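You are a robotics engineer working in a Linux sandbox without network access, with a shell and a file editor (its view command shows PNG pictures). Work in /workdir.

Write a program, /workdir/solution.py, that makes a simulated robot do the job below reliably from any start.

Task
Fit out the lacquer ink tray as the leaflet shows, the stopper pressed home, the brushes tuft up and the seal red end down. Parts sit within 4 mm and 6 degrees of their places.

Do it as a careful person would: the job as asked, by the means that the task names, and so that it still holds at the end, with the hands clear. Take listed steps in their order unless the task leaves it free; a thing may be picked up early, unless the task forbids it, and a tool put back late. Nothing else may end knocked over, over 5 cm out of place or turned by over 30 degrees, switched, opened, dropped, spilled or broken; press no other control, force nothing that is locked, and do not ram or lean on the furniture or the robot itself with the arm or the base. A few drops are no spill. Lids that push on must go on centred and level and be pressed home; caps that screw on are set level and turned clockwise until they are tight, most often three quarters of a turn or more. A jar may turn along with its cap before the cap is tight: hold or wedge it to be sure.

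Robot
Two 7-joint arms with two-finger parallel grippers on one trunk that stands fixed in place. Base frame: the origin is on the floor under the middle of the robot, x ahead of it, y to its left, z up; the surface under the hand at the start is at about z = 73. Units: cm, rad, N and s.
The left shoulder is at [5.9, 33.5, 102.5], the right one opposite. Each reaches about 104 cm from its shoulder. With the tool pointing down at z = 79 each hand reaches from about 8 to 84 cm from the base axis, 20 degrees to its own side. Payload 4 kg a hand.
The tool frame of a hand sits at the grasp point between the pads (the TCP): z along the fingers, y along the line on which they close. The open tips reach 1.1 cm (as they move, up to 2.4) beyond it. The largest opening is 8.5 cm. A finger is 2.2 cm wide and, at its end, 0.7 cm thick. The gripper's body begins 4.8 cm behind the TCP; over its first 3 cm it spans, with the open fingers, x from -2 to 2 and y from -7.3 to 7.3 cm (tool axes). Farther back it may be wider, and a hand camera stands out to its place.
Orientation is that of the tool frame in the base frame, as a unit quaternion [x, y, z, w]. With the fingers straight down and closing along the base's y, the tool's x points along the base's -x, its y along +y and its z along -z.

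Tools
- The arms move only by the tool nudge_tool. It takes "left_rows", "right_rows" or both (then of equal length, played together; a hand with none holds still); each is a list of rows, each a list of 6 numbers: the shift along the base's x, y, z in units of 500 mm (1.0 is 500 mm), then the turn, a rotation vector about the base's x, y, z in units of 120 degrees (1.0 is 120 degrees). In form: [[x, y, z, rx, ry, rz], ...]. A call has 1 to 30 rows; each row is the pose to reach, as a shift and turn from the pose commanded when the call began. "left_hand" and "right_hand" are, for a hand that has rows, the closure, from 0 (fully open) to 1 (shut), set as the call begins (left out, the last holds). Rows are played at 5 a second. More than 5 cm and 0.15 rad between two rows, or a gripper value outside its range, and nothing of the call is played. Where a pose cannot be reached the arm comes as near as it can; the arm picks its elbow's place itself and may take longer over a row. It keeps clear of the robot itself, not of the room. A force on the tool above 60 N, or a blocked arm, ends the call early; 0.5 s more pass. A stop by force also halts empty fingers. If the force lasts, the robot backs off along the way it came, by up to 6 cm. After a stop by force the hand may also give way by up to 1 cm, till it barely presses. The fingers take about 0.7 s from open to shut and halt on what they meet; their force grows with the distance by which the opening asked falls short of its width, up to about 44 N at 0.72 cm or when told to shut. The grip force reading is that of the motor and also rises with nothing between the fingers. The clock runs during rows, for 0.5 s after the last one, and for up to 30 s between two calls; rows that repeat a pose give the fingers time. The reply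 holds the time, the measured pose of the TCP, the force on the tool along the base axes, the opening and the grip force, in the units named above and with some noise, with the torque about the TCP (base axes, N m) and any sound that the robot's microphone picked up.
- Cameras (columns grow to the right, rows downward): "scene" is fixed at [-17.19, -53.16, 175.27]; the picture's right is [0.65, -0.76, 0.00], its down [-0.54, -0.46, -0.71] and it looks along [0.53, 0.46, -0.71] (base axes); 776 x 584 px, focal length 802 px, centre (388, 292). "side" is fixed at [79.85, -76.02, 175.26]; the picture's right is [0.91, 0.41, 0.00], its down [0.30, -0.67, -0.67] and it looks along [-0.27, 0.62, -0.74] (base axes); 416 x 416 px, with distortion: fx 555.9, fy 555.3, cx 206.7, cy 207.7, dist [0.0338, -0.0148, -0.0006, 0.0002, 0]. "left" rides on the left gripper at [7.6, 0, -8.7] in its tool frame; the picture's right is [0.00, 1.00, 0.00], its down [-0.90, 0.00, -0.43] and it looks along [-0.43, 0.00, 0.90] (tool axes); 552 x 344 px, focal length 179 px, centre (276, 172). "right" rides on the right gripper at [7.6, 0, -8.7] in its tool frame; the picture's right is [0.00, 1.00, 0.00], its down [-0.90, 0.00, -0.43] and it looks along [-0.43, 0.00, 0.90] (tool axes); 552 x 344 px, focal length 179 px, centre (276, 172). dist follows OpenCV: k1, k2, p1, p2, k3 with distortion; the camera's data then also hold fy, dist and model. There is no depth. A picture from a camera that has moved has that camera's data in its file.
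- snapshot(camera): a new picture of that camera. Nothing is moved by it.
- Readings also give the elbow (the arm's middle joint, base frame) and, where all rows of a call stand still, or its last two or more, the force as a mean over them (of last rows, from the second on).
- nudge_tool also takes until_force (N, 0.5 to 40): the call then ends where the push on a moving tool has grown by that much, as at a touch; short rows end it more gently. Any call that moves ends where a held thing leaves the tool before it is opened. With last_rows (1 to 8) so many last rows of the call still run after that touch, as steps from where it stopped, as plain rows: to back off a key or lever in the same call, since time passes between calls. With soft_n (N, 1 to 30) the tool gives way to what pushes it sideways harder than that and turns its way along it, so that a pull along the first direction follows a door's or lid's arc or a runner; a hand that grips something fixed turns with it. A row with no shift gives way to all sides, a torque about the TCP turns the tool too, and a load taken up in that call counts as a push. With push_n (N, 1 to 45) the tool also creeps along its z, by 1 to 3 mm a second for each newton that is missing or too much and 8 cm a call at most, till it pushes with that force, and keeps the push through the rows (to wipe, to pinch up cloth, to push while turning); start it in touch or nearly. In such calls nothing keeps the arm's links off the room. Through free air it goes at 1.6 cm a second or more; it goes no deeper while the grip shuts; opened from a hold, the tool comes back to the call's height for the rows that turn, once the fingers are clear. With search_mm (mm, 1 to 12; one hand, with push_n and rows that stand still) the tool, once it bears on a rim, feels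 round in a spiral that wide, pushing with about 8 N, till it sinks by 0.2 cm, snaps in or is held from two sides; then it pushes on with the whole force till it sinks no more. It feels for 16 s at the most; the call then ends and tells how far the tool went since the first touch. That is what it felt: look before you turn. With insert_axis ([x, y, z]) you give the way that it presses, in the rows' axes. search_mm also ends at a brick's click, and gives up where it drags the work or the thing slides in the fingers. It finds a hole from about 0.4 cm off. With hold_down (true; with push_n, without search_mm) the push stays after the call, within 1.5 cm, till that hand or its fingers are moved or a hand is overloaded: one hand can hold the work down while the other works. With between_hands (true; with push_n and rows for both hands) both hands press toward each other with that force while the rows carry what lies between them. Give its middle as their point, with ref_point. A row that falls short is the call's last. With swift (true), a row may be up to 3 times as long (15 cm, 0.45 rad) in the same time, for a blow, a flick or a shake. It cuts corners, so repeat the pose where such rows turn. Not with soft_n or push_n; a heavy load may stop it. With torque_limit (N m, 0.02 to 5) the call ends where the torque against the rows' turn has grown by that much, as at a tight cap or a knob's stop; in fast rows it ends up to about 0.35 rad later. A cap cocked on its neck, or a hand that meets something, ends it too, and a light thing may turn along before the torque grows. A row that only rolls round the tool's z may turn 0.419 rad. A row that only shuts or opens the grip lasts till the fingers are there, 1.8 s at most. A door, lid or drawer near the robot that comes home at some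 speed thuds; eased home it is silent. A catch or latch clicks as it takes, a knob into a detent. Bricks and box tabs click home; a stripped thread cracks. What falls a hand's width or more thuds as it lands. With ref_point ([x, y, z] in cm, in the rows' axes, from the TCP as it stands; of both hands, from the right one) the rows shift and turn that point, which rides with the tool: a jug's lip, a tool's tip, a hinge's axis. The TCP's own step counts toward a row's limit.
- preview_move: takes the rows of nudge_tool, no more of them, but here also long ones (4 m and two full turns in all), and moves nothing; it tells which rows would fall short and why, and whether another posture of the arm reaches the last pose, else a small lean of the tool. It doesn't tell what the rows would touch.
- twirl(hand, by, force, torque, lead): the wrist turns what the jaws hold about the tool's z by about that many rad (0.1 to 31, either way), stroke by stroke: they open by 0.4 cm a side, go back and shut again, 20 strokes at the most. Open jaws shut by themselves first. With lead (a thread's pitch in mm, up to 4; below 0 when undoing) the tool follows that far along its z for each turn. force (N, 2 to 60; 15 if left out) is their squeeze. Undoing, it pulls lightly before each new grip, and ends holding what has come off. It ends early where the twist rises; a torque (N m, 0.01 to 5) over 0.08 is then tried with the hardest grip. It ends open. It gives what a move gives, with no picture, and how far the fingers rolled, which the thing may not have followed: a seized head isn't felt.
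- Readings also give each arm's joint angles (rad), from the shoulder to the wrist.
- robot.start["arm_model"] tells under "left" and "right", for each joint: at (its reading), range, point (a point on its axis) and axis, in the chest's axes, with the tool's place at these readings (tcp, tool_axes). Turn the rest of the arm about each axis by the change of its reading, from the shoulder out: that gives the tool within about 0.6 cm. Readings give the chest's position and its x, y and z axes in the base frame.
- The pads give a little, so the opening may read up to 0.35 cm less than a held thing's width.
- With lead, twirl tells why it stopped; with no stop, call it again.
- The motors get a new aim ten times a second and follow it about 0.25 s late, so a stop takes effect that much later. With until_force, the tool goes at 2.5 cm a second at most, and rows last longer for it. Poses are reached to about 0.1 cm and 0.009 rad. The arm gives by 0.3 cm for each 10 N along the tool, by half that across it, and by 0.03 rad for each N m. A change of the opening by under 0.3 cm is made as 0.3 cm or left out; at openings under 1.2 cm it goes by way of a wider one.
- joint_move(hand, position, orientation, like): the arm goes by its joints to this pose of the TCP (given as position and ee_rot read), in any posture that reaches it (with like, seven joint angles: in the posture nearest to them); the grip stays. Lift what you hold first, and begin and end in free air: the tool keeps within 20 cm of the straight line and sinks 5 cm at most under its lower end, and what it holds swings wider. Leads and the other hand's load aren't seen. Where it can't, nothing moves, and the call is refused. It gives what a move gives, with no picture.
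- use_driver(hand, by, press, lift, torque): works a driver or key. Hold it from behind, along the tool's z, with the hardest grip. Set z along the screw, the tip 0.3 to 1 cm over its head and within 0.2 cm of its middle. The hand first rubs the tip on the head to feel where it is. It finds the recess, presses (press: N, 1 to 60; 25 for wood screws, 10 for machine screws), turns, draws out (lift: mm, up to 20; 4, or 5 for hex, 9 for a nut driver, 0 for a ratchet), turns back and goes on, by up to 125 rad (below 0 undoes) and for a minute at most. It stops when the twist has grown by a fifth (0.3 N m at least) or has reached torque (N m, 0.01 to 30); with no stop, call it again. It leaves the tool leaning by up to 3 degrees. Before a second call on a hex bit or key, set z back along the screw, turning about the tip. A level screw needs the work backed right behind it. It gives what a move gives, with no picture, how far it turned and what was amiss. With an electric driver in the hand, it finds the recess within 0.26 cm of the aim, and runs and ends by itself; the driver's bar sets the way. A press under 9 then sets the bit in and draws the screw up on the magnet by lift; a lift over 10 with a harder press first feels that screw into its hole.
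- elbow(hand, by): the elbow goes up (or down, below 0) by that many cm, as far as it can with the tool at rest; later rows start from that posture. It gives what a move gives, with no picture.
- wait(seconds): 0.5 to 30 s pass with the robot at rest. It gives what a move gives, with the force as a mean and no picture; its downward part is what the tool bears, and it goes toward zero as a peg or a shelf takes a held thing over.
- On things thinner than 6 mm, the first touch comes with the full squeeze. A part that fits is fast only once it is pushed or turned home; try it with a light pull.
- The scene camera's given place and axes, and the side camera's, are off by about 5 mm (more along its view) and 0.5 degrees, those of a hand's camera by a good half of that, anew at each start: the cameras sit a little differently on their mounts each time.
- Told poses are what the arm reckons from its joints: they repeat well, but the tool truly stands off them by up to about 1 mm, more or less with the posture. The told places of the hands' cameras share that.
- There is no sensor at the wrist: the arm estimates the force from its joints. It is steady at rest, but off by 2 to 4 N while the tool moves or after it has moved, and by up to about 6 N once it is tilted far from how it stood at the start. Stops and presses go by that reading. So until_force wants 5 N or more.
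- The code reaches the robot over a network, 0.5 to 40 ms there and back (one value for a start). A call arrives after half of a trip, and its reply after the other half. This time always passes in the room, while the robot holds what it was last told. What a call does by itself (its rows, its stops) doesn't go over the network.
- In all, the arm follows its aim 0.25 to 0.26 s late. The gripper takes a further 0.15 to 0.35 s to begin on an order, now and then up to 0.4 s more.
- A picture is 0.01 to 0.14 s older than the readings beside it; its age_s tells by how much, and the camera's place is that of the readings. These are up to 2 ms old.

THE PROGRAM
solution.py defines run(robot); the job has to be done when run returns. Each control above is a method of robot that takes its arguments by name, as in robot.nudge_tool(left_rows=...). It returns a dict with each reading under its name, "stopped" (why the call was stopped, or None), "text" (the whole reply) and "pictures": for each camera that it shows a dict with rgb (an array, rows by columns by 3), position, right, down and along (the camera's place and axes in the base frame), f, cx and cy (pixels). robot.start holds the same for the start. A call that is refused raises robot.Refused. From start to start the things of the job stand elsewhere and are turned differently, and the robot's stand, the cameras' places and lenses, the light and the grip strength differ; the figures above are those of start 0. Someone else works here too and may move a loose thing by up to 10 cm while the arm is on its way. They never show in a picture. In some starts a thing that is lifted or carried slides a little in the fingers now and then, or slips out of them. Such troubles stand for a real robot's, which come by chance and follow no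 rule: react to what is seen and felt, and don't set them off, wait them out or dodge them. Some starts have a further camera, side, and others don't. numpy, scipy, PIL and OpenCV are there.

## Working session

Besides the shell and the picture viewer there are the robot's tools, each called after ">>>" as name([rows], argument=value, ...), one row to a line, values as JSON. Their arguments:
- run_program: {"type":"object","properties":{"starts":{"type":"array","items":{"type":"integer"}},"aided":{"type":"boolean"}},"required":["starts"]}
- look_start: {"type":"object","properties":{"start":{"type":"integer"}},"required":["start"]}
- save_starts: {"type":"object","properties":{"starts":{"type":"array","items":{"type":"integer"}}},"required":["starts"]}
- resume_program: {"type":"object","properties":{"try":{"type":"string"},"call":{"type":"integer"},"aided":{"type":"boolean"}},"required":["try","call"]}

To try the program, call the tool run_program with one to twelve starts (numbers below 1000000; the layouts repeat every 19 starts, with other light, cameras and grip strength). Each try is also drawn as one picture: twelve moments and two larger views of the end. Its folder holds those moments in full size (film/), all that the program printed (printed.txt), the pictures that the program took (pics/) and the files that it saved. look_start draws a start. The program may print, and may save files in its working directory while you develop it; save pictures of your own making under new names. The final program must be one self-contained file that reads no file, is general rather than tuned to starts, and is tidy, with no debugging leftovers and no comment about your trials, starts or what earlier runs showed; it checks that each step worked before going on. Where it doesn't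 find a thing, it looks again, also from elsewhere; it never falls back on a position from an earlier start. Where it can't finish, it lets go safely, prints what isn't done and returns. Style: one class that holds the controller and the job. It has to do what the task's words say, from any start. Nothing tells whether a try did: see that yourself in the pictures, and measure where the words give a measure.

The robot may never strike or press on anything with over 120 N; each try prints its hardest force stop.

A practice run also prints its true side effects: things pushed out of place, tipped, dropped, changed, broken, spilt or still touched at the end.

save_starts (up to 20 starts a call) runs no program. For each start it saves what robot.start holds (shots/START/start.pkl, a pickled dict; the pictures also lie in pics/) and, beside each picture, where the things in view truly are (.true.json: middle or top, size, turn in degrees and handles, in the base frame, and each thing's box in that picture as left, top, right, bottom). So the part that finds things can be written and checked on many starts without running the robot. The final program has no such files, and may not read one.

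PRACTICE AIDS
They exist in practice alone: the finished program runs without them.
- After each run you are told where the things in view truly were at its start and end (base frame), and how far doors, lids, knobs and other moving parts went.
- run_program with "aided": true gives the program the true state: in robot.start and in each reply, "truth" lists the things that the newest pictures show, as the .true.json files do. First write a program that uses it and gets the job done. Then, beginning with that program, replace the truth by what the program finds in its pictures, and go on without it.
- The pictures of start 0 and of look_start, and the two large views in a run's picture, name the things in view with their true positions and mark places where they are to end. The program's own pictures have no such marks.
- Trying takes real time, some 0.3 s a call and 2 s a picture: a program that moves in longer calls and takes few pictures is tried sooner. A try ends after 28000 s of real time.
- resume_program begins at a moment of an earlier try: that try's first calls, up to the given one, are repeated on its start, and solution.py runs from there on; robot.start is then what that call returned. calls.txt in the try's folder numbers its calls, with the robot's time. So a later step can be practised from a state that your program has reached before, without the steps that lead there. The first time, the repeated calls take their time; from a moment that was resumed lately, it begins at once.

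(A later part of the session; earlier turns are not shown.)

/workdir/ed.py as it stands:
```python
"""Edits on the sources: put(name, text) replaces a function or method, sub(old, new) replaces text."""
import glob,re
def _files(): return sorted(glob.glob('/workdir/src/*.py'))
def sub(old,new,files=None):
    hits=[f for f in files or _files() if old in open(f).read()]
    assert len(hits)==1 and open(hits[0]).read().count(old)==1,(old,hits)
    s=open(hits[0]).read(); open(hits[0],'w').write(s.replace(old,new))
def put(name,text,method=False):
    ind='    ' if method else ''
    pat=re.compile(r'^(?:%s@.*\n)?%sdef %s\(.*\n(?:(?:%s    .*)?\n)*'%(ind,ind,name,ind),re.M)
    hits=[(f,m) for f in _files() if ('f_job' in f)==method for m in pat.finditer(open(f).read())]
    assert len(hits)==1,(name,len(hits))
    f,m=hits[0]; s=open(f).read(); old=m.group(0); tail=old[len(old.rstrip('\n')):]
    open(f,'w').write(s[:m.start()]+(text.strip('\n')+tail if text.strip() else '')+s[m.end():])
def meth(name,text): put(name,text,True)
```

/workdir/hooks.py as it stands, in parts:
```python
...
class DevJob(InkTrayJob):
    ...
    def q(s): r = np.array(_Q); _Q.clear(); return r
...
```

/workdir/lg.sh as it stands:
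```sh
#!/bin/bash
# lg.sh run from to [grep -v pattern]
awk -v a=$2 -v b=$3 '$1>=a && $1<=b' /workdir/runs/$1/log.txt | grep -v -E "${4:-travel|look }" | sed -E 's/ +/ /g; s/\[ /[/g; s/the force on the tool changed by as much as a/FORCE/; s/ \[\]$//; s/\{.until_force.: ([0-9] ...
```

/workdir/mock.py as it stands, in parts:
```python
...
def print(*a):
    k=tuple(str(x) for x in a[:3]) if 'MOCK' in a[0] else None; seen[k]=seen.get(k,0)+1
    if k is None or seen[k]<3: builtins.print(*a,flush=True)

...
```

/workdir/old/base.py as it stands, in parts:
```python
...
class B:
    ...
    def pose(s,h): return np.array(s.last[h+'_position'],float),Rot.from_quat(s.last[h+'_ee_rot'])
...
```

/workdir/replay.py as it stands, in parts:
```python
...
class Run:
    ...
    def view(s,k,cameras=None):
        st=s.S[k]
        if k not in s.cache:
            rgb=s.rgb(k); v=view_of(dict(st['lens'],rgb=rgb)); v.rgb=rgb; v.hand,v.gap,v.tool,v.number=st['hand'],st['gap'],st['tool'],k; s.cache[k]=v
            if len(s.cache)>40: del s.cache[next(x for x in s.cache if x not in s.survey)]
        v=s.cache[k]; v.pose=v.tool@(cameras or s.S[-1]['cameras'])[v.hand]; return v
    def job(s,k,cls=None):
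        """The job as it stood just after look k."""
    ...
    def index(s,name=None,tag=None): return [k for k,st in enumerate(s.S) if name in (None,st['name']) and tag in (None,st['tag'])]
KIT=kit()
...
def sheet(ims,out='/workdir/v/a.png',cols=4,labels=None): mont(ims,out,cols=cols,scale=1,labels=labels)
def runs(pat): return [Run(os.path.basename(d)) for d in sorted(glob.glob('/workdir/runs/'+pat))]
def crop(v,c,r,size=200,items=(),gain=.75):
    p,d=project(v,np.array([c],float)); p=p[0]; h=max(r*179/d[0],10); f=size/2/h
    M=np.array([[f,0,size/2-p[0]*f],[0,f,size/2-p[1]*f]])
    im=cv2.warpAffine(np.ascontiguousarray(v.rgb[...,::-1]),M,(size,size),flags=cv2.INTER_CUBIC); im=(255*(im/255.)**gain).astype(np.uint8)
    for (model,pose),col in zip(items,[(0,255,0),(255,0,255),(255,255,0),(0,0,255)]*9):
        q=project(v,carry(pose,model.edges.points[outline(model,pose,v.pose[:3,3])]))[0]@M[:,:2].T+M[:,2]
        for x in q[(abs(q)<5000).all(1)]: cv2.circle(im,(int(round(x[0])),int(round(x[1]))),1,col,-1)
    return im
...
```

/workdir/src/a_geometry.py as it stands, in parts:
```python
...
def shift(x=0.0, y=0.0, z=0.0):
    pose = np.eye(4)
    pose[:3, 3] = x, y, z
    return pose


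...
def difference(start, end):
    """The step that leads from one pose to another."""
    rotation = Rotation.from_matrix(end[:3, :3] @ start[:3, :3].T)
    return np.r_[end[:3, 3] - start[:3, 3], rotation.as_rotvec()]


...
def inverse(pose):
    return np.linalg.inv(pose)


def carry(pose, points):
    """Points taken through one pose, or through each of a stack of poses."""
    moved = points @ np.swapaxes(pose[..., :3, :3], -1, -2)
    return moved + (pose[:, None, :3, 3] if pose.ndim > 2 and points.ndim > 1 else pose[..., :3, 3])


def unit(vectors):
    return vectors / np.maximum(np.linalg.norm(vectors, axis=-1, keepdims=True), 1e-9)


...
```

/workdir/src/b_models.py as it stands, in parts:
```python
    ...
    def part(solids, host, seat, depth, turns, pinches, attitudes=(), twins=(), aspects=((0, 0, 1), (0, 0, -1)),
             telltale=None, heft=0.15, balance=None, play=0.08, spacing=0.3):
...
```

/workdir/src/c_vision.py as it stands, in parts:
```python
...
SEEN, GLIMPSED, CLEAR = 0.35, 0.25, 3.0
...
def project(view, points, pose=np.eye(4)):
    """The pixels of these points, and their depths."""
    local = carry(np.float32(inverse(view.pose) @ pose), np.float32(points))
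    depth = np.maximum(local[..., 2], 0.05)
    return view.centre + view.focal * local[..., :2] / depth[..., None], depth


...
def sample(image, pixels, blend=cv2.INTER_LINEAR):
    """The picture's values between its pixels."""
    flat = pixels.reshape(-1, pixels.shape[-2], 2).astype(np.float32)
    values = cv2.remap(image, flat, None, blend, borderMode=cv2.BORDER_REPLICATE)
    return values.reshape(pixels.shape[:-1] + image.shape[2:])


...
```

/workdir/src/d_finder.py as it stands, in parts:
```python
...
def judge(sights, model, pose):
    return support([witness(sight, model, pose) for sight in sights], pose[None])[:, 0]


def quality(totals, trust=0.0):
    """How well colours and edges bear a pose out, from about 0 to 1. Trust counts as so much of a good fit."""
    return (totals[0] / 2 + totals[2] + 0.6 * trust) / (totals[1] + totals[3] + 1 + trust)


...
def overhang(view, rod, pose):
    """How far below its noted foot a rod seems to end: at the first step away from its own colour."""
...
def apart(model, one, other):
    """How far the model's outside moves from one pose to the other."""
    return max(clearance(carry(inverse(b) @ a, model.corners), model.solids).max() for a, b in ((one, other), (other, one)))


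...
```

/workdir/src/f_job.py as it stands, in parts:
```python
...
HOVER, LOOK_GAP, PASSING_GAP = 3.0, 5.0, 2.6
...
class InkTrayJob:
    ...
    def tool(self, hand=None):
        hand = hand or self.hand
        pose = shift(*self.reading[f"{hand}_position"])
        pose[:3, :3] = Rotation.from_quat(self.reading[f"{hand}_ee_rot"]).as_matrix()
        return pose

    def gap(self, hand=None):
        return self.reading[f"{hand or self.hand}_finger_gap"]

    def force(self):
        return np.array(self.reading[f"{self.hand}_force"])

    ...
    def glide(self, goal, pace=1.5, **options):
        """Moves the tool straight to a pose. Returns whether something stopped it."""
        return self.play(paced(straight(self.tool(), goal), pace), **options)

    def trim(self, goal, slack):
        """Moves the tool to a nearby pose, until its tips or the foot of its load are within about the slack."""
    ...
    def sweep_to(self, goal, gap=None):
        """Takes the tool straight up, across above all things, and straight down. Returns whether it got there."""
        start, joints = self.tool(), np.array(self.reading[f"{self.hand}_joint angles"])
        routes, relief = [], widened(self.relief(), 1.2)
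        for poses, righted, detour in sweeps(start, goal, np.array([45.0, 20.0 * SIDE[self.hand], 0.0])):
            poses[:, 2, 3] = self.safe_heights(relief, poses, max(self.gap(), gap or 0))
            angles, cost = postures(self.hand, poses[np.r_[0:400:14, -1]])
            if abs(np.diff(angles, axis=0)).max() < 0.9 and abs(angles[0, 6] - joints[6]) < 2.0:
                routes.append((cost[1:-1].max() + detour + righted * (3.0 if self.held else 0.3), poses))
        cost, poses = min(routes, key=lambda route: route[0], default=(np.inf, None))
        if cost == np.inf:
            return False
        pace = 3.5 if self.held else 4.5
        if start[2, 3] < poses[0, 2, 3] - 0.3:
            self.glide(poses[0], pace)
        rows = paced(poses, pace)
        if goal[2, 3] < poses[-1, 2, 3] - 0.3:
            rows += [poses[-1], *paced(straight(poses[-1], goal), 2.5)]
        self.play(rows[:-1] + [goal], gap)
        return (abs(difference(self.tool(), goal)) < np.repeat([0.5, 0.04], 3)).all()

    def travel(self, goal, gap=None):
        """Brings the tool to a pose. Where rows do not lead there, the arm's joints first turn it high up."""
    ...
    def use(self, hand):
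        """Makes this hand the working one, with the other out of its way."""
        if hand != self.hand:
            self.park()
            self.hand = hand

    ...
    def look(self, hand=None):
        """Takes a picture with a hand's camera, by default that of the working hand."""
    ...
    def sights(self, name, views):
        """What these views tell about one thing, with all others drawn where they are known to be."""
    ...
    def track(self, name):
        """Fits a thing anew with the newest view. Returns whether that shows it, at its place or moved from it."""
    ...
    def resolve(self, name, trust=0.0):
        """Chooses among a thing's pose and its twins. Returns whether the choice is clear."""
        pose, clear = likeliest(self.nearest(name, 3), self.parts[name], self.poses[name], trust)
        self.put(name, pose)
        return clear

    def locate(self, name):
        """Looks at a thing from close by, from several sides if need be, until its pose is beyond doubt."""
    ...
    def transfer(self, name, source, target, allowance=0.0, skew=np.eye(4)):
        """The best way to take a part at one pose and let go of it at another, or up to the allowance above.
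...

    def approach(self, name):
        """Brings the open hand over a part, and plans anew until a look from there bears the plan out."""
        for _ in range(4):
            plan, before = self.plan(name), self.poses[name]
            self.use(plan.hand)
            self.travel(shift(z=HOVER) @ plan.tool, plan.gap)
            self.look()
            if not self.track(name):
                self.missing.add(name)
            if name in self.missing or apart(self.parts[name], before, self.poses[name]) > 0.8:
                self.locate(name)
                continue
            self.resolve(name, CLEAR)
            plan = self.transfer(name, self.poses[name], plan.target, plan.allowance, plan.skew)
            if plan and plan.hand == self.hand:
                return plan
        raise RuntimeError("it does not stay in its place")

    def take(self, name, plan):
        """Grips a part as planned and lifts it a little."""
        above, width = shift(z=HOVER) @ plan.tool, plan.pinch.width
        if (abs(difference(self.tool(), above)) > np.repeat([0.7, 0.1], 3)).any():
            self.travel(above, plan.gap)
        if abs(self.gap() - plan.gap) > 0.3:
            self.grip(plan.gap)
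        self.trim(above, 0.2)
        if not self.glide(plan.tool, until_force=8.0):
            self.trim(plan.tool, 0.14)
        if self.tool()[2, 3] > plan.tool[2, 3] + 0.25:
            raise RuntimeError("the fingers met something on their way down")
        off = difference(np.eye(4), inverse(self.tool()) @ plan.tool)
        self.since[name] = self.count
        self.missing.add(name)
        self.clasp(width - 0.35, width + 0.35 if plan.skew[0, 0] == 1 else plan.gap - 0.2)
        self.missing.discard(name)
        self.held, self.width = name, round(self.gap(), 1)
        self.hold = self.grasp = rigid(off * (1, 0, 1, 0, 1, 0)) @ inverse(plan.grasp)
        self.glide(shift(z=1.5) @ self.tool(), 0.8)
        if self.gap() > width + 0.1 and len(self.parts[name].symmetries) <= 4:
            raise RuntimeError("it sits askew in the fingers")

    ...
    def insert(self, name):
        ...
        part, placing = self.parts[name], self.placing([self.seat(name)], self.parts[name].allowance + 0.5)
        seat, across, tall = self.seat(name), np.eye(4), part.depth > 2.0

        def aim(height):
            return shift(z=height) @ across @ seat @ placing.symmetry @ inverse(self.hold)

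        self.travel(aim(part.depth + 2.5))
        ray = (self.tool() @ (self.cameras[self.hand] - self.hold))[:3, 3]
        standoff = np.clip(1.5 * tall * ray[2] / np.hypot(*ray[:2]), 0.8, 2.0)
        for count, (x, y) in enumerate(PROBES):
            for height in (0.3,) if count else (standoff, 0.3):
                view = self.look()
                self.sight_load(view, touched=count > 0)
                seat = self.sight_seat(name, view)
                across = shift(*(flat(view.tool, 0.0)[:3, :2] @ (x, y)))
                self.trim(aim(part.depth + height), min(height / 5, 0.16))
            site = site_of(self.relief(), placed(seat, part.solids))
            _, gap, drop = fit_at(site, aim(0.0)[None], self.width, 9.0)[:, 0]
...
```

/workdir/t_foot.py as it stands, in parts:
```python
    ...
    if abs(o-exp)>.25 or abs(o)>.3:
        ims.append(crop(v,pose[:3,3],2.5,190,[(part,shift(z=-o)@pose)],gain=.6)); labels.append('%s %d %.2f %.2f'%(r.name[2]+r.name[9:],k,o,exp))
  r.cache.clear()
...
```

```bash
cd /workdir; for d in runs/018_*; do echo "== $d"; cut -c1-90 $d/events.txt | tr '\n' ';' | sed -E 's/ +/ /g'; echo; done; grep -n "force on the tool\|60 N\|above" runs/018_start62/log.txt | grep -v "changed by as much" | cut -c1-220
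```

```text
== runs/018_start45
154 probes long divider 2;364 probes stopper 2;464 no sweep bamboo brush ;497 slid bamboo brush [-0.02 -0. 0.01] -0.0;498 slid bamboo brush [ 0.1 0. -0.04] -0.0;548 slid black brush [-0.14 -0. 0.05] 0.0;588 slid red brush [-0.05 0.03 0.02] 0.0;
== runs/018_start49
130 probes long divider 2;330 set down stopper;499 slid bamboo brush [-0.06 0. 0.05] 0.0;500 slid bamboo brush [ 0.09 -0.01 -0.08] -0.0;544 slid black brush [-0.04 0.01 0.02] 0.0;592 slid red brush [-0.07 0. 0.03] 0.0;593 slid red brush [ 0.1 0. -0.04] -0.0;
== runs/018_start53
102 probes short divider 2;360 probes stopper 2;404 set down ink stick;427 FAIL ink stick it slipped from the fingers;428 search ink stick 0;516 slid bamboo brush [-0.03 -0.02 0.03] 0.0;518 slid bamboo brush [ 0.23 -0.03 -0.19] -0.0;522 slid bamboo brush [-0.2 0. 0.2] -0.0;529 probes bamboo brush 2;560 slid black brush [ 0.05 -0.01 -0.02] 0.0;561 slid black brush [ 0.02 -0.02 -0.01] 0.0;587 search red brush 0;636 slid red brush [-0.17 -0.01 0.06] 0.0;638 slid red brush [ 0.07 -0. -0.03] -0.0;
== runs/018_start58
429 slid bamboo brush [-0.07 -0.01 0.06] 0.0;430 slid bamboo brush [ 0.34 -0.03 -0.28] -0.0;434 slid bamboo brush [-0.28 0.01 0.28] -0.0;444 probes bamboo brush 2;474 slid black brush [-0.2 0. 0.07] 0.0;476 slid black brush [ 0.03 0. -0.01] 0.0;528 slid red brush [-0.12 0. 0.05] 0.0;530 slid red brush [ 0.1 0. -0.04] 0.0;
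== runs/018_start62
134 probes long divider 2;159 FAIL inkstone the fingers did not close on it;160 search inkstone 0;372 set down stopper;386 no sweep stopper ;550 slid bamboo brush [-0.04 0.01 0.01] 0.0;551 slid bamboo brush [ 0.1 0.01 -0.03] -0.0;600 slid black brush [ 0.02 -0. -0.01] 0.0;646 slid red brush [-0.07 0.01 0.03] 0.0;648 slid red brush [ 0.03 0.01 -0.01] 0.0;
== runs/018_start67
267 twin wrong dropper False 8;372 slid stopper [0.03 0.03 0.06] 1.7;504 slid bamboo brush [-0.03 -0.02 0.03] -0.0;505 slid bamboo brush [ 0.13 -0.03 -0.11] -0.0;524 no sweep black brush ;548 no sweep black brush ;587 slid black brush [-0.02 0. 0.01] 0.0;588 slid black brush [-0.02 -0. 0.01] 0.0;640 slid red brush [ 0.02 0. -0.01] 0.0;
131:  157      nudge l {} [56.21 20.65 78.82] F [-2.7, 1.9, 4.8] T [-0.04, -0.38, 0.24] gap 1.57 0.1 the force on the tool passed its limit at 60  []
```

```bash
cd /workdir && W=190 ./lg.sh 018_start62 138 175 "look "; W=170 ./lg.sh 018_start58 425 447 "look |travel"
```

```text
 139 travel l [56.03 3.53 82.09] [-0. -0.64 -0.77] miss [0.03 -0.06 0.03] [-3. 1. 3.] q [0.24 0.84 0.09 1.63 -1.09 0.88 -0.94] [-0.6 0.62 -1.27] c 0.0
 139 seat [0.59 0.59] [0.05 -0.01 -0. ] [-0.23 -0.14 0.17] err [0.06 -0.01 -0.03] yaw 0.1 tilt 0.0/0
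 139 seated long divider True [0.55 0.56] misfit 0.22 err [0.01 0.06 0. ] yaw 0.0 tilt 0.5/0
 139 === attempt inkstone
 141 travel l [57.52 14.01 80.09] [0.09 -0.33 -0.94] miss [-0.04 0.12 -0.05] [-2. -3. -1.] q [0.41 0.78 0.38 1.67 -0.89 0.79 -1.32] [0.06 0.56 -2.08] c 0.0
 141 track inkstone True [0.79 0.82 0.79 0.82 0.82] err [-0.02 -0.04 -0.03] yaw 0.2 tilt 0.0/0
 141 resolve inkstone True err [-0.02 -0.04 -0.03] yaw 0.2 tilt 0.0/0
 147 travel l [55.65 19.8 80.49] [0.25 0.07 -0.97] miss [-0.05 -0.09 0.07] [1. -5. -2.] q [0.56 0.68 0.32 1.84 -0.13 0.43 -0.48] [0.93 0.63 -1.4 ] c 0.0
 147 track inkstone True [0.82 0.84 0.83 0.84 0.84] err [0.04 -0.01 -0.02] yaw 0.0 tilt 0.0/0
 147 resolve inkstone True err [0.04 -0.01 -0.02] yaw 0.0 tilt 0.0/0
 147 take inkstone left cost 2.9 lean 0 gap 7.18 grasp [-0. -0. 3.69] [0. 0. -1.] err [0.04 -0.01 -0.02] yaw 0.0 tilt 0.0/0
 150 travel l [55.94 19.89 80.53] [0. 0. -1.] miss [0.11 0.11 0. ] [-3. 5. 2.] q [0.39 0.75 0.21 1.59 -0.19 0.81 -0.37] [0.46 0.87 -0.88] c 0.0
 150 trim 0.20 1 -4 -7 -3 6 -2 2
 152 nudge l u8 [56. 19.88 77.87] F [-3.9, -1.8, 8.5] gap 7.23 2.8
 156 trim 0.14 4 -7 -5 -19 -7 -6 -6
 157 nudge l {} [56.21 20.65 78.82] F [-2.7, 1.9, 4.8] gap 1.57 0.1 the force on the tool passed its limit at 60
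 159 !! FAIL inkstone the fingers did not close on it
 160 === attempt inkstone
 160 !! search inkstone 0
 163 travel l [56.01 19.83 85.99] [0. 0. -1.] miss [0.03 -0.01 0.05] [-6. -1. -1.] q [0.3 0.67 0.07 1.52 -0.05 0.95 0.04] [0.4 1. -0.32] c 0.0
 169 travel l [55.86 19.93 85.99] [0. 0. -1.] miss [0. -0.07 -0.01] [-6. -2. 0.] q [-0.14 0.79 -0.69 1.51 0.56 1.05 2.45] [0.4 0.99 2.56] c 0.0
 169 find inkstone 2 q 0.82 m 338 err [-0.02 0.08 0.01] yaw -0.3 tilt 0.0/0
 426 held 1.21 39.4 [-3.2, 0.0, -1.1]
 429 load [] [-0.07 -0.01 0.06] [-0. 0. 0.] err [-0.01 -0.03 -0.02] yaw 0.0 tilt 0.1/0
 429 !! slid bamboo brush [-0.07 -0.01 0.06] 0.0
 429 seat [0.8 0.8] [0.09 0.07 -0.02] [-0.08 -0.07 0.19] err [0.15 0.08 0.04] yaw 0.8 tilt 0.0/0
 430 trim 0.16 1 -3 6 4 -2 -3 -1
 430 load [] [0.34 -0.03 -0.28] [0.02 -0. -0.04] err [0.17 0.33 -0.03] yaw 0.0 tilt 0.1/0
 430 !! slid bamboo brush [0.34 -0.03 -0.28] -0.0
 430 seat [0.81 0.81] [-0.02 0.02 -0.03] [-0.09 -0.06 -0.04] err [0.13 0.1 0.04] yaw 0.7 tilt 0.0/0
 431 trim 0.06 1 0 0 -3 4 5 0
 432 nudge l u6 [52.59 -3.82 85.01] F [-3.2, 0.0, 0.6] gap 1.21 39.4 the force on the tool changed by as much as w
 432 sunk to [0.01 -0.05 2.66]
 434 load [] [-0.28 0.01 0.28] [-0.02 -0. 0.03] err [0.06 0.03 0. ] yaw 0.0 tilt 0.5/0
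 434 !! slid bamboo brush [-0.28 0.01 0.28] -0.0
 434 seat [0.78 0.78] [-0.01 -0.05 -0.01] [-0.11 0.01 -0.18] err [0.13 0.07 0.04] yaw 0.5 tilt 0.0/0
 438 trim 0.06 6 2 5 -8 -2 2 5
 441 nudge l u6 [52.74 -3.5 82.28] F [-2.8, -0.2, 0.3] gap 1.21 39.8 the force on the tool changed by as much as w
 441 sunk to [0.02 -0.05 -0.05]
 444 !! probes bamboo brush 2
 444 seat [0.77 0.77] [0.09 0.01 -0.02] [-0.12 -0.07 -0.02] err [0.12 0.08 0.04] yaw 0.5 tilt 0.0/0
 444 seated bamboo brush True [0.67 0.6 ] misfit 0.22 err [0.07 -0.03 0.05] yaw 0.0 tilt 0.1/0
```

```bash
cd /workdir && cat > t1.py <<'EOF'
from replay import *
r=Run('018_start62')
for k in r.index('inkstone')[:6]: print(k,r.S[k]['tag'],r.S[k]['t'],r.S[k]['truth']['inkstone']['centre'],r.S[k]['truth']['inkstone']['yaw'])
ims=[];labels=[]
for r in runs('018_*'):
  for k,st in enumerate(r.S):
    n=st['held']
    if not n or 'bamboo' not in n or st['tag']!='insert': continue
    v=r.view(k); pose=st['tool']@st['grasp']; part=KIT[n]
    o=overhang(v,part,pose)
    ims.append(crop(v,pose[:3,3],2.0,240,[],gain=.6)); labels.append('%s %d %.2f'%(r.name[9:],k,o))
    p=project(v,carry(pose,np.array([unit(carry(inverse(pose),v.pose[:3,3])*(1,1,0))*.56+(0,0,.04-o)])))[0][0]; c,d=project(v,pose[None,:3,3]); f=120/(2*179/d[0]); q=(p-c[0])*f+120
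    cv2.circle(ims[-1],(int(q[0]),int(q[1])),2,(0,255,0),-1)
sheet(ims,cols=5,labels=labels)
EOF
./py t1.py
```

```text
24 peek 141.2 [55.9, 19.9, 75.1] -75.0
25 approach 146.6 [55.9, 19.9, 75.1] -75.0
26 peek 162.6 [51.7, 20.4, 75.1] -79.0
27 peek 169.3 [51.7, 20.4, 75.1] -79.0
28 peek 175.9 [51.7, 20.4, 75.1] -79.0
29 approach 182.0 [51.7, 20.4, 75.1] -79.0
```

View /workdir/v/a.png

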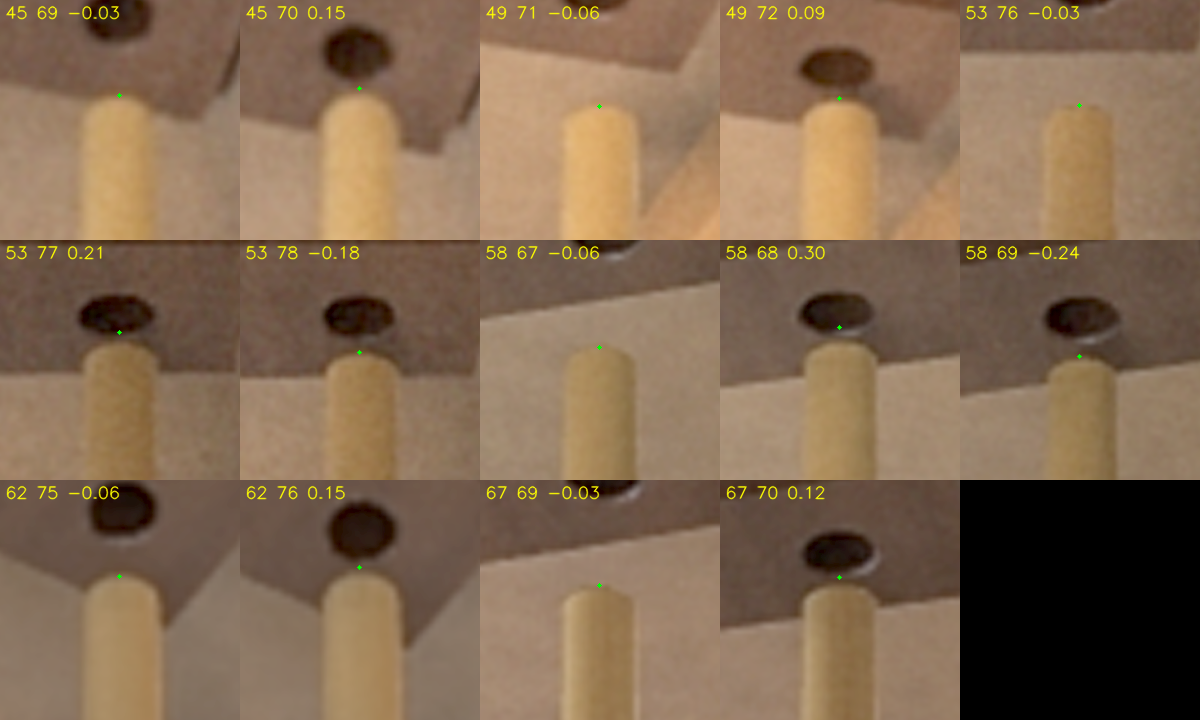

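```bash
cd /workdir && cat > t2.py <<'EOF'
from replay import *
import sys
ims=[];labels=[]
for r in runs(sys.argv[1]):
  if not os.path.exists(r.dir+'/states.pkl'): continue
  line=r.name[2:]
  for k,st in enumerate(r.S):
    n=st['held']
    if not n or 'brush' not in n or st['tag']!='insert': continue
    if r.S[k-1]['tag']!='insert': first=k; g=st['grasp']
    if k-first>1: continue
    v=r.view(k); pose=st['tool']@g; part=KIT[n]
    o=overhang(v,part,pose); t=st['truth'][n]; e=carry(pose,part.middle)-t['centre']; ray=v.pose[:3,3]-pose[:3,3]
    exp=e[2]-(e[:2]@ray[:2])*ray[2]/(ray[:2]@ray[:2])
    if k==first: line+=' | %s el%2.0f x%5.2f:'%(n[:2],np.degrees(np.arctan2(ray[2],np.hypot(*ray[:2]))),exp)
    line+=' %5.2f'%o
    if 'bamboo' not in n and r.name[2]=='8':
        ims.append(crop(v,pose[:3,3],2.0,160,[],gain=.5)); labels.append('%s %d %.2f'%(r.name[9:],k,o))
  print(line); r.cache.clear()
sheet(ims,cols=8,labels=labels)
EOF
./py t2.py '01[568]_*'
```

```text
5_start27 | ba el50 x 0.04: -0.15 -0.09 | bl el47 x 0.04: -0.12  0.87 | re el44 x 0.01: -0.06  0.30
5_start35 | ba el49 x-0.05: -0.09  0.06 | bl el46 x 0.16:  0.03  0.18 | re el43 x 0.08: -0.21 -0.21
5_start38 | ba el31 x-0.13: -0.03  0.12 | bl el47 x 0.21:  0.15  0.36 | re el44 x 0.22: -0.03  0.33
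5_start40 | ba el31 x-0.14: -0.06 -0.00 | bl el47 x 0.14:  0.03  0.18 | re el45 x-0.01:  0.03 -0.00
5_start41 | ba el32 x 0.07:  0.06  0.27 | bl el47 x 0.21: -0.06  0.18 | re el44 x-0.01: -0.12 -0.15
5_start44 | ba el51 x 0.01:  0.06  0.18 | bl el47 x-0.08: -0.27  0.81 | re el44 x 0.05: -0.12 -0.12 | bl el32 x 0.22:  0.06  0.12
6_start37 | ba el32 x-0.01: -0.00 -0.03 | bl el47 x 0.34:  0.33  0.33 | re el44 x 0.05:  0.03  0.06 | bl el31 x-0.21: -0.45 -0.45 | bl el31 x 0.27:  0.12  0.12
6_start38 | ba el31 x-0.05: -0.03  0.15 | bl el47 x 0.25:  0.24  0.24 | re el45 x-0.17: -0.27 -0.09
6_start40 | ba el31 x-0.01:  0.15  0.15 | bl el47 x 0.07: -0.18 -0.18 | re el45 x-0.07: -0.03 -0.00
6_start45 | ba el51 x-0.05: -0.27 -0.27 | bl el47 x-0.12: -0.33 -0.24 | bl el32 x-0.00: -0.12  0.06 | re el44 x 0.07: -0.03 -0.00 | re el44 x 0.04: -0.15 -0.15
6_start47 | ba el30 x 0.02: -0.00  0.06 | bl el47 x 0.20:  0.06  0.06 | re el44 x 0.09: -0.06 -0.03
6_start49 | ba el31 x-0.05: -0.15 -0.09 | bl el48 x 0.16:  0.24  0.24 | re el45 x-0.01: -0.09 -0.06
6_start51 | ba el50 x 0.05:  0.12  0.12 | bl el48 x 0.08: -0.03 -0.03 | re el44 x-0.01:  0.12  0.12 | re el44 x 0.20:  0.09  0.09
6_start53 | ba el51 x-0.02: -0.06  0.27 | bl el48 x-0.07: -0.18 -0.18 | re el44 x 0.02: -0.15 -0.00
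8_start45 | ba el50 x-0.17: -0.03  0.09 | bl el47 x-0.11: -0.18 -0.18 | re el43 x 0.04: -0.06 -0.06
8_start49 | ba el32 x-0.05: -0.06  0.03 | bl el48 x 0.09: -0.06 -0.06 | re el45 x 0.03: -0.09  0.03
8_start53 | ba el31 x 0.00: -0.03  0.15 | bl el47 x 0.26:  0.06  0.09 | re el45 x-0.10: -0.21 -0.12
8_start58 | ba el31 x-0.06: -0.06  0.21 | bl el47 x-0.07: -0.27 -0.24 | re el45 x 0.07: -0.15 -0.03
8_start62 | ba el51 x 0.06: -0.06  0.03 | bl el48 x 0.29:  0.03  0.03 | re el45 x 0.03: -0.09 -0.03
8_start67 | ba el31 x 0.01: -0.03  0.27 | bl el47 x-0.04: -0.03 -0.06 | re el45 x 0.08: -0.00  0.03
```

View /workdir/v/a.png

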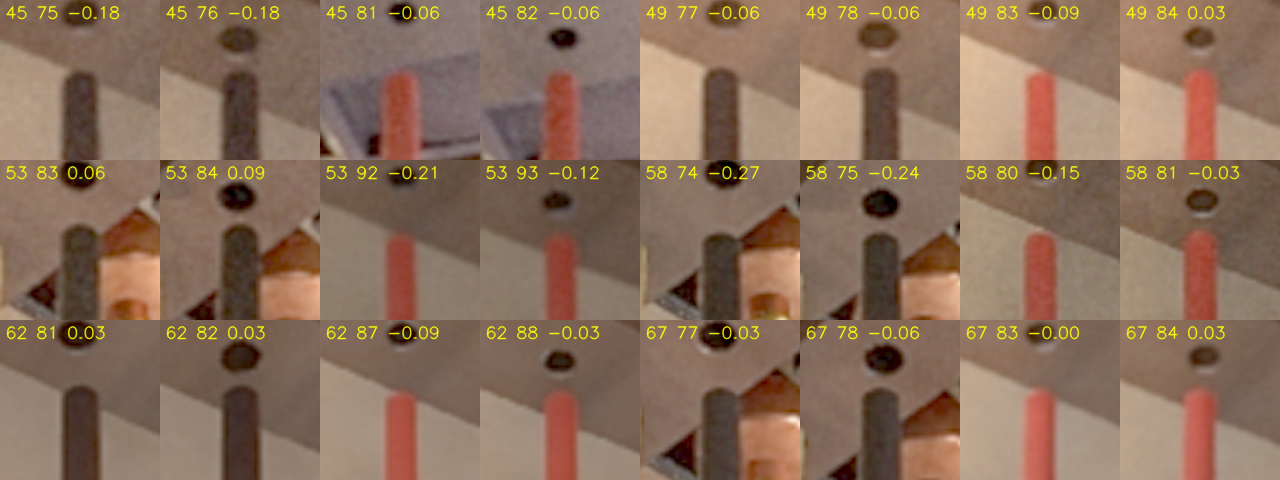

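```bash
cd /workdir && cat runs/01[568]_*/log.txt | grep "until_force': 8.0" | sed -E 's/.*F \[([^]]*)\].*/\1/' | awk -F, '{printf "%d\n", $3}' | sort -n | uniq -c | tr '\n' ' '; echo; for d in runs/018_*; do awk '/ take /{t=1;n++;next} t&&/travel/{c++} {t=0} END{printf "%d/%d ",c,n}' $d/log.txt; done
cat > e1.py <<'EOF'
from ed import *
meth('approach', '''
    def approach(self, name):
        """Brings the open hand over a part, and plans anew until a look from there bears the plan out."""
        plan = self.plan(name)
        for count in range(5):
            before = self.poses[name]
            self.use(plan.hand)
            self.travel(shift(z=HOVER) @ plan.tool, plan.gap)
            self.look()
            if not self.track(name):
                self.missing.add(name)
            if name in self.missing or apart(self.parts[name], before, self.poses[name]) > 0.8:
                self.locate(name)
                plan = self.plan(name)
                continue
            self.resolve(name, CLEAR)
            plan = self.transfer(name, self.poses[name], plan.target, plan.allowance, plan.skew) or self.plan(name)
            if plan.hand == self.hand and (count or self.at(shift(z=HOVER) @ plan.tool, 0.7, 0.1)):
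                return plan
        raise RuntimeError("it does not stay in its place")
''')
sub('''        if (abs(difference(self.tool(), above)) > np.repeat([0.7, 0.1], 3)).any():
''','''        if not self.at(above, 0.7, 0.1):
''')
sub('''        return (abs(difference(self.tool(), goal)) < np.repeat([0.5, 0.04], 3)).all()
''','''        return self.at(goal, 0.5, 0.04)
''')
sub('''    def gap(self, hand=None):
''','''    def at(self, pose, distance, rotation):
        """Whether the tool is within this distance and rotation of a pose."""
        return (abs(difference(self.tool(), pose)) < np.repeat([distance, rotation], 3)).all()

    def gap(self, hand=None):
''')
sub('''        if not self.glide(plan.tool, until_force=8.0):
            self.trim(plan.tool, 0.14)
        if self.tool()[2, 3] > plan.tool[2, 3] + 0.25:
''','''        idle = self.force()[2]
        if not self.glide(plan.tool, until_force=8.0) and self.force()[2] < idle + 6.0:
            self.trim(plan.tool, 0.14)
        if self.tool()[2, 3] > plan.tool[2, 3] + 0.25 or self.force()[2] > idle + 10.0:
''')
sub('''        standoff = np.clip(1.5 * tall * ray[2] / np.hypot(*ray[:2]), 0.8, 2.0)
''','''        standoff = np.clip(0.5 + tall * (part.size[0] + 0.2) * ray[2] / np.hypot(*ray[:2]), 0.8, 2.2)
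''')
EOF
./py e1.py; W=200 ./lg.sh 018_start53 400 430 "look |trim"; W=200 ./lg.sh 018_start53 570 612 "look |trim|travel"
```

```text
      2 -3       4 -2      20 -1     171 0      62 1      37 2      11 3       6 4       1 5       1 8 
4/14 2/15 2/16 3/14 3/16 4/14  401 nudge l u8 [78. 38.32 76.2 ] F [2.3, 2.2, 0.3] gap 3.8 0.0
 404 held 2.2 43.3 [2.3, 1.6, -1.3]
 404 !! set down ink stick
 408 travel l [56.34 31.04 78.86] [0.5 0.5 -0.71] miss [0.02 0.04 -0. ] [-0. -1. 0.] q [1.09 1.06 0.94 2.08 -0.29 0.05 -1.07] [1.67 0.9 -2.75] c 1.4
 408 load [] [0. -0.01 -0. ] [-0.03 -0.07 0.04] err [0.07 -0.03 -0.15] yaw 0.9 tilt 0.1/1
 411 nudge l u6 [56.32 31.04 76.77] F [0.9, 1.3, 2.1] gap 2.2 44.0 the force on the tool changed by as much as w
 414 === attempt ink stick
 418 travel l [55.92 22.83 79.42] [0.09 -0.33 -0.94] miss [-0.01 -0.01 0.04] [-0. -5. -1.] q [0.26 0.76 0.41 1.77 -0.92 0.81 -1.09] [0.02 0.55 -1.87] c 0.0
 418 track ink stick True [0.78 0.78 0.78 0.78 0.78] err [0.05 0.02 -0.01] yaw 0.2 tilt 0.0/0
 418 resolve ink stick True err [0.05 0.02 -0.01] yaw 0.2 tilt 0.0/0
 422 travel l [54.35 29.12 80.02] [0. -0. -1.] miss [0.06 -0.06 -0. ] [2. 0. 6.] q [0.33 0.73 0.39 1.71 -0.38 0.77 -0.52] [0.49 0.8 -1.26] c 0.0
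 422 track ink stick True [0.74 0.74 0.74 0.74 0.74] err [0.05 0.02 -0.01] yaw 0.3 tilt 0.0/0
 422 resolve ink stick True err [0.05 0.02 -0.01] yaw 0.3 tilt 0.0/0
 422 take ink stick left cost 1.7 lean 0 gap 3.8000000000000003 grasp [-0. -0. 3.17] [0. 0. -1.] err [0.05 0.02 -0.01] yaw 0.3 tilt 0.0/0
 424 nudge l u8 [54.37 29.13 76.99] F [0.9, 0.2, 0.4] gap 3.8 0.0
 427 nudge l {} [54.39 29.11 78.56] F [0.8, 0.5, -0.6] gap 0.0 35.2 the held thing left the tool; the commanded p
 427 !! FAIL ink stick it slipped from the fingers
 428 === attempt ink stick
 428 !! search ink stick 0
 571 seat [0.74 0.74] [-0.01 -0.11 0.01] [0.22 0.08 0.12] err [-0.01 0.02 0.02] yaw -0.1 tilt 0.0/0
 571 seated black brush True [0.5 0.58] misfit 0.27 err [0.14 0.07 -0.03] yaw 0.0 tilt 0.2/0
 577 seat [0.88 0.88] [0.01 0.01 0.02] [0.11 0.01 -0.11] err [-0. 0.04 0.02] yaw -0.2 tilt 0.0/0
 577 seated black brush True [0.58 0.56] misfit 0.16 err [0.05 0.05 0.03] yaw 0.0 tilt 0.1/0
 577 === attempt red brush
 587 track red brush False [0. 0.29 0.29 0.29 0.29] err [0.02 0.05 0.07] yaw 0.0 tilt 0.0/0
 587 !! search red brush 0
 602 find red brush 3 q 0.38 m 30 err [0.06 0.02 0.05] yaw 0.0 tilt 0.0/0
```

```bash
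cd /workdir && cat > t1.py <<'EOF'
from replay import *
r=Run('018_start53'); ims=[];labels=[]
for k in r.index('red brush')[:5]:
    j=r.job(k); v=r.view(k); n='red brush'; pose=r.S[r.index('red brush')[5]]['poses'][n] if not r.S[r.index('red brush')[5]]['held'] else j.poses[n]
    s=j.sights(n,[v]); t=judge(s,KIT[n],pose); print(k,r.S[k]['tag'],t,quality(t))
    ims.append(crop(v,carry(pose,KIT[n].middle),10,300,[],gain=.8)); labels.append(str(k))
    p=project(v,carry(pose,np.array([[0,0,z] for z in (4,7,10,12.2,14)],float)))[0]; print(sample(v.features,p[None])[0].tolist() if 0 else np.round(sample(v.features,p[None])[0],2).ravel())
sheet(ims,cols=5,labels=labels)
EOF
./py t1.py; grep -h "track .* brush" runs/01[568]_*/log.txt | sed -E 's/.*track ([a-z]+) brush (True|False) \[[^ ]* +([^ ]*).*/\1 \3/' | sort | awk '{a[$1]=a[$1]" "$2} END{for(k in a) print k, substr(a[k],1,100)}'
```

```text
87 peek [-18.7   14.95  19.66  41.32] 0.18005381267648415
[-0.38  0.63  0.39 -0.41  0.67  0.35 -0.49  0.72  0.32 -0.17  0.07  0.13  0.12  0.08  0.15]
88 peek [ 0.88  4.15  8.3  12.  ] 0.5097280952723556
[-0.51  0.68  0.44 -0.41  0.7   0.39 -0.46  0.72  0.34 -0.18  0.05  0.11  0.24  0.03  0.08]
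89 peek [ 2.09  4.22  8.11 12.47] 0.5174009177097002
[-0.28  0.81  0.36 -0.26  0.92  0.35 -0.26  0.96  0.3   0.03  0.06  0.09  0.66  0.01  0.04]
90 peek [11.9  14.03 12.43 16.89] 0.575588222245026
[-0.73  0.93  0.41 -0.63  0.93  0.31 -0.55  0.85  0.19 -0.91  0.06  0.08 -0.1   0.07  0.13]
91 approach [ 7.67 12.82 21.53 28.36] 0.6012149708124522
[-0.76  0.94  0.34 -0.66  0.89  0.27 -0.8   0.65  0.11 -1.08  0.02  0.05 -0.72  0.05  0.12]
red  0.29 0.54 0.58 0.59 0.59 0.59 0.59 0.61 0.61 0.61 0.62 0.62 0.63 0.64 0.65 0.66 0.66 0.66 0.66 0.66
black  0.07 0.14 0.19 0.24 0.28 0.34 0.36 0.38 0.4 0.44 0.44 0.44 0.47 0.49 0.5 0.5 0.5 0.53 0.54 0.55 0.5
bamboo  0.33 0.42 0.44 0.46 0.49 0.5 0.51 0.51 0.52 0.52 0.52 0.54 0.54 0.55 0.56 0.56 0.56 0.57 0.57 0.57 
```

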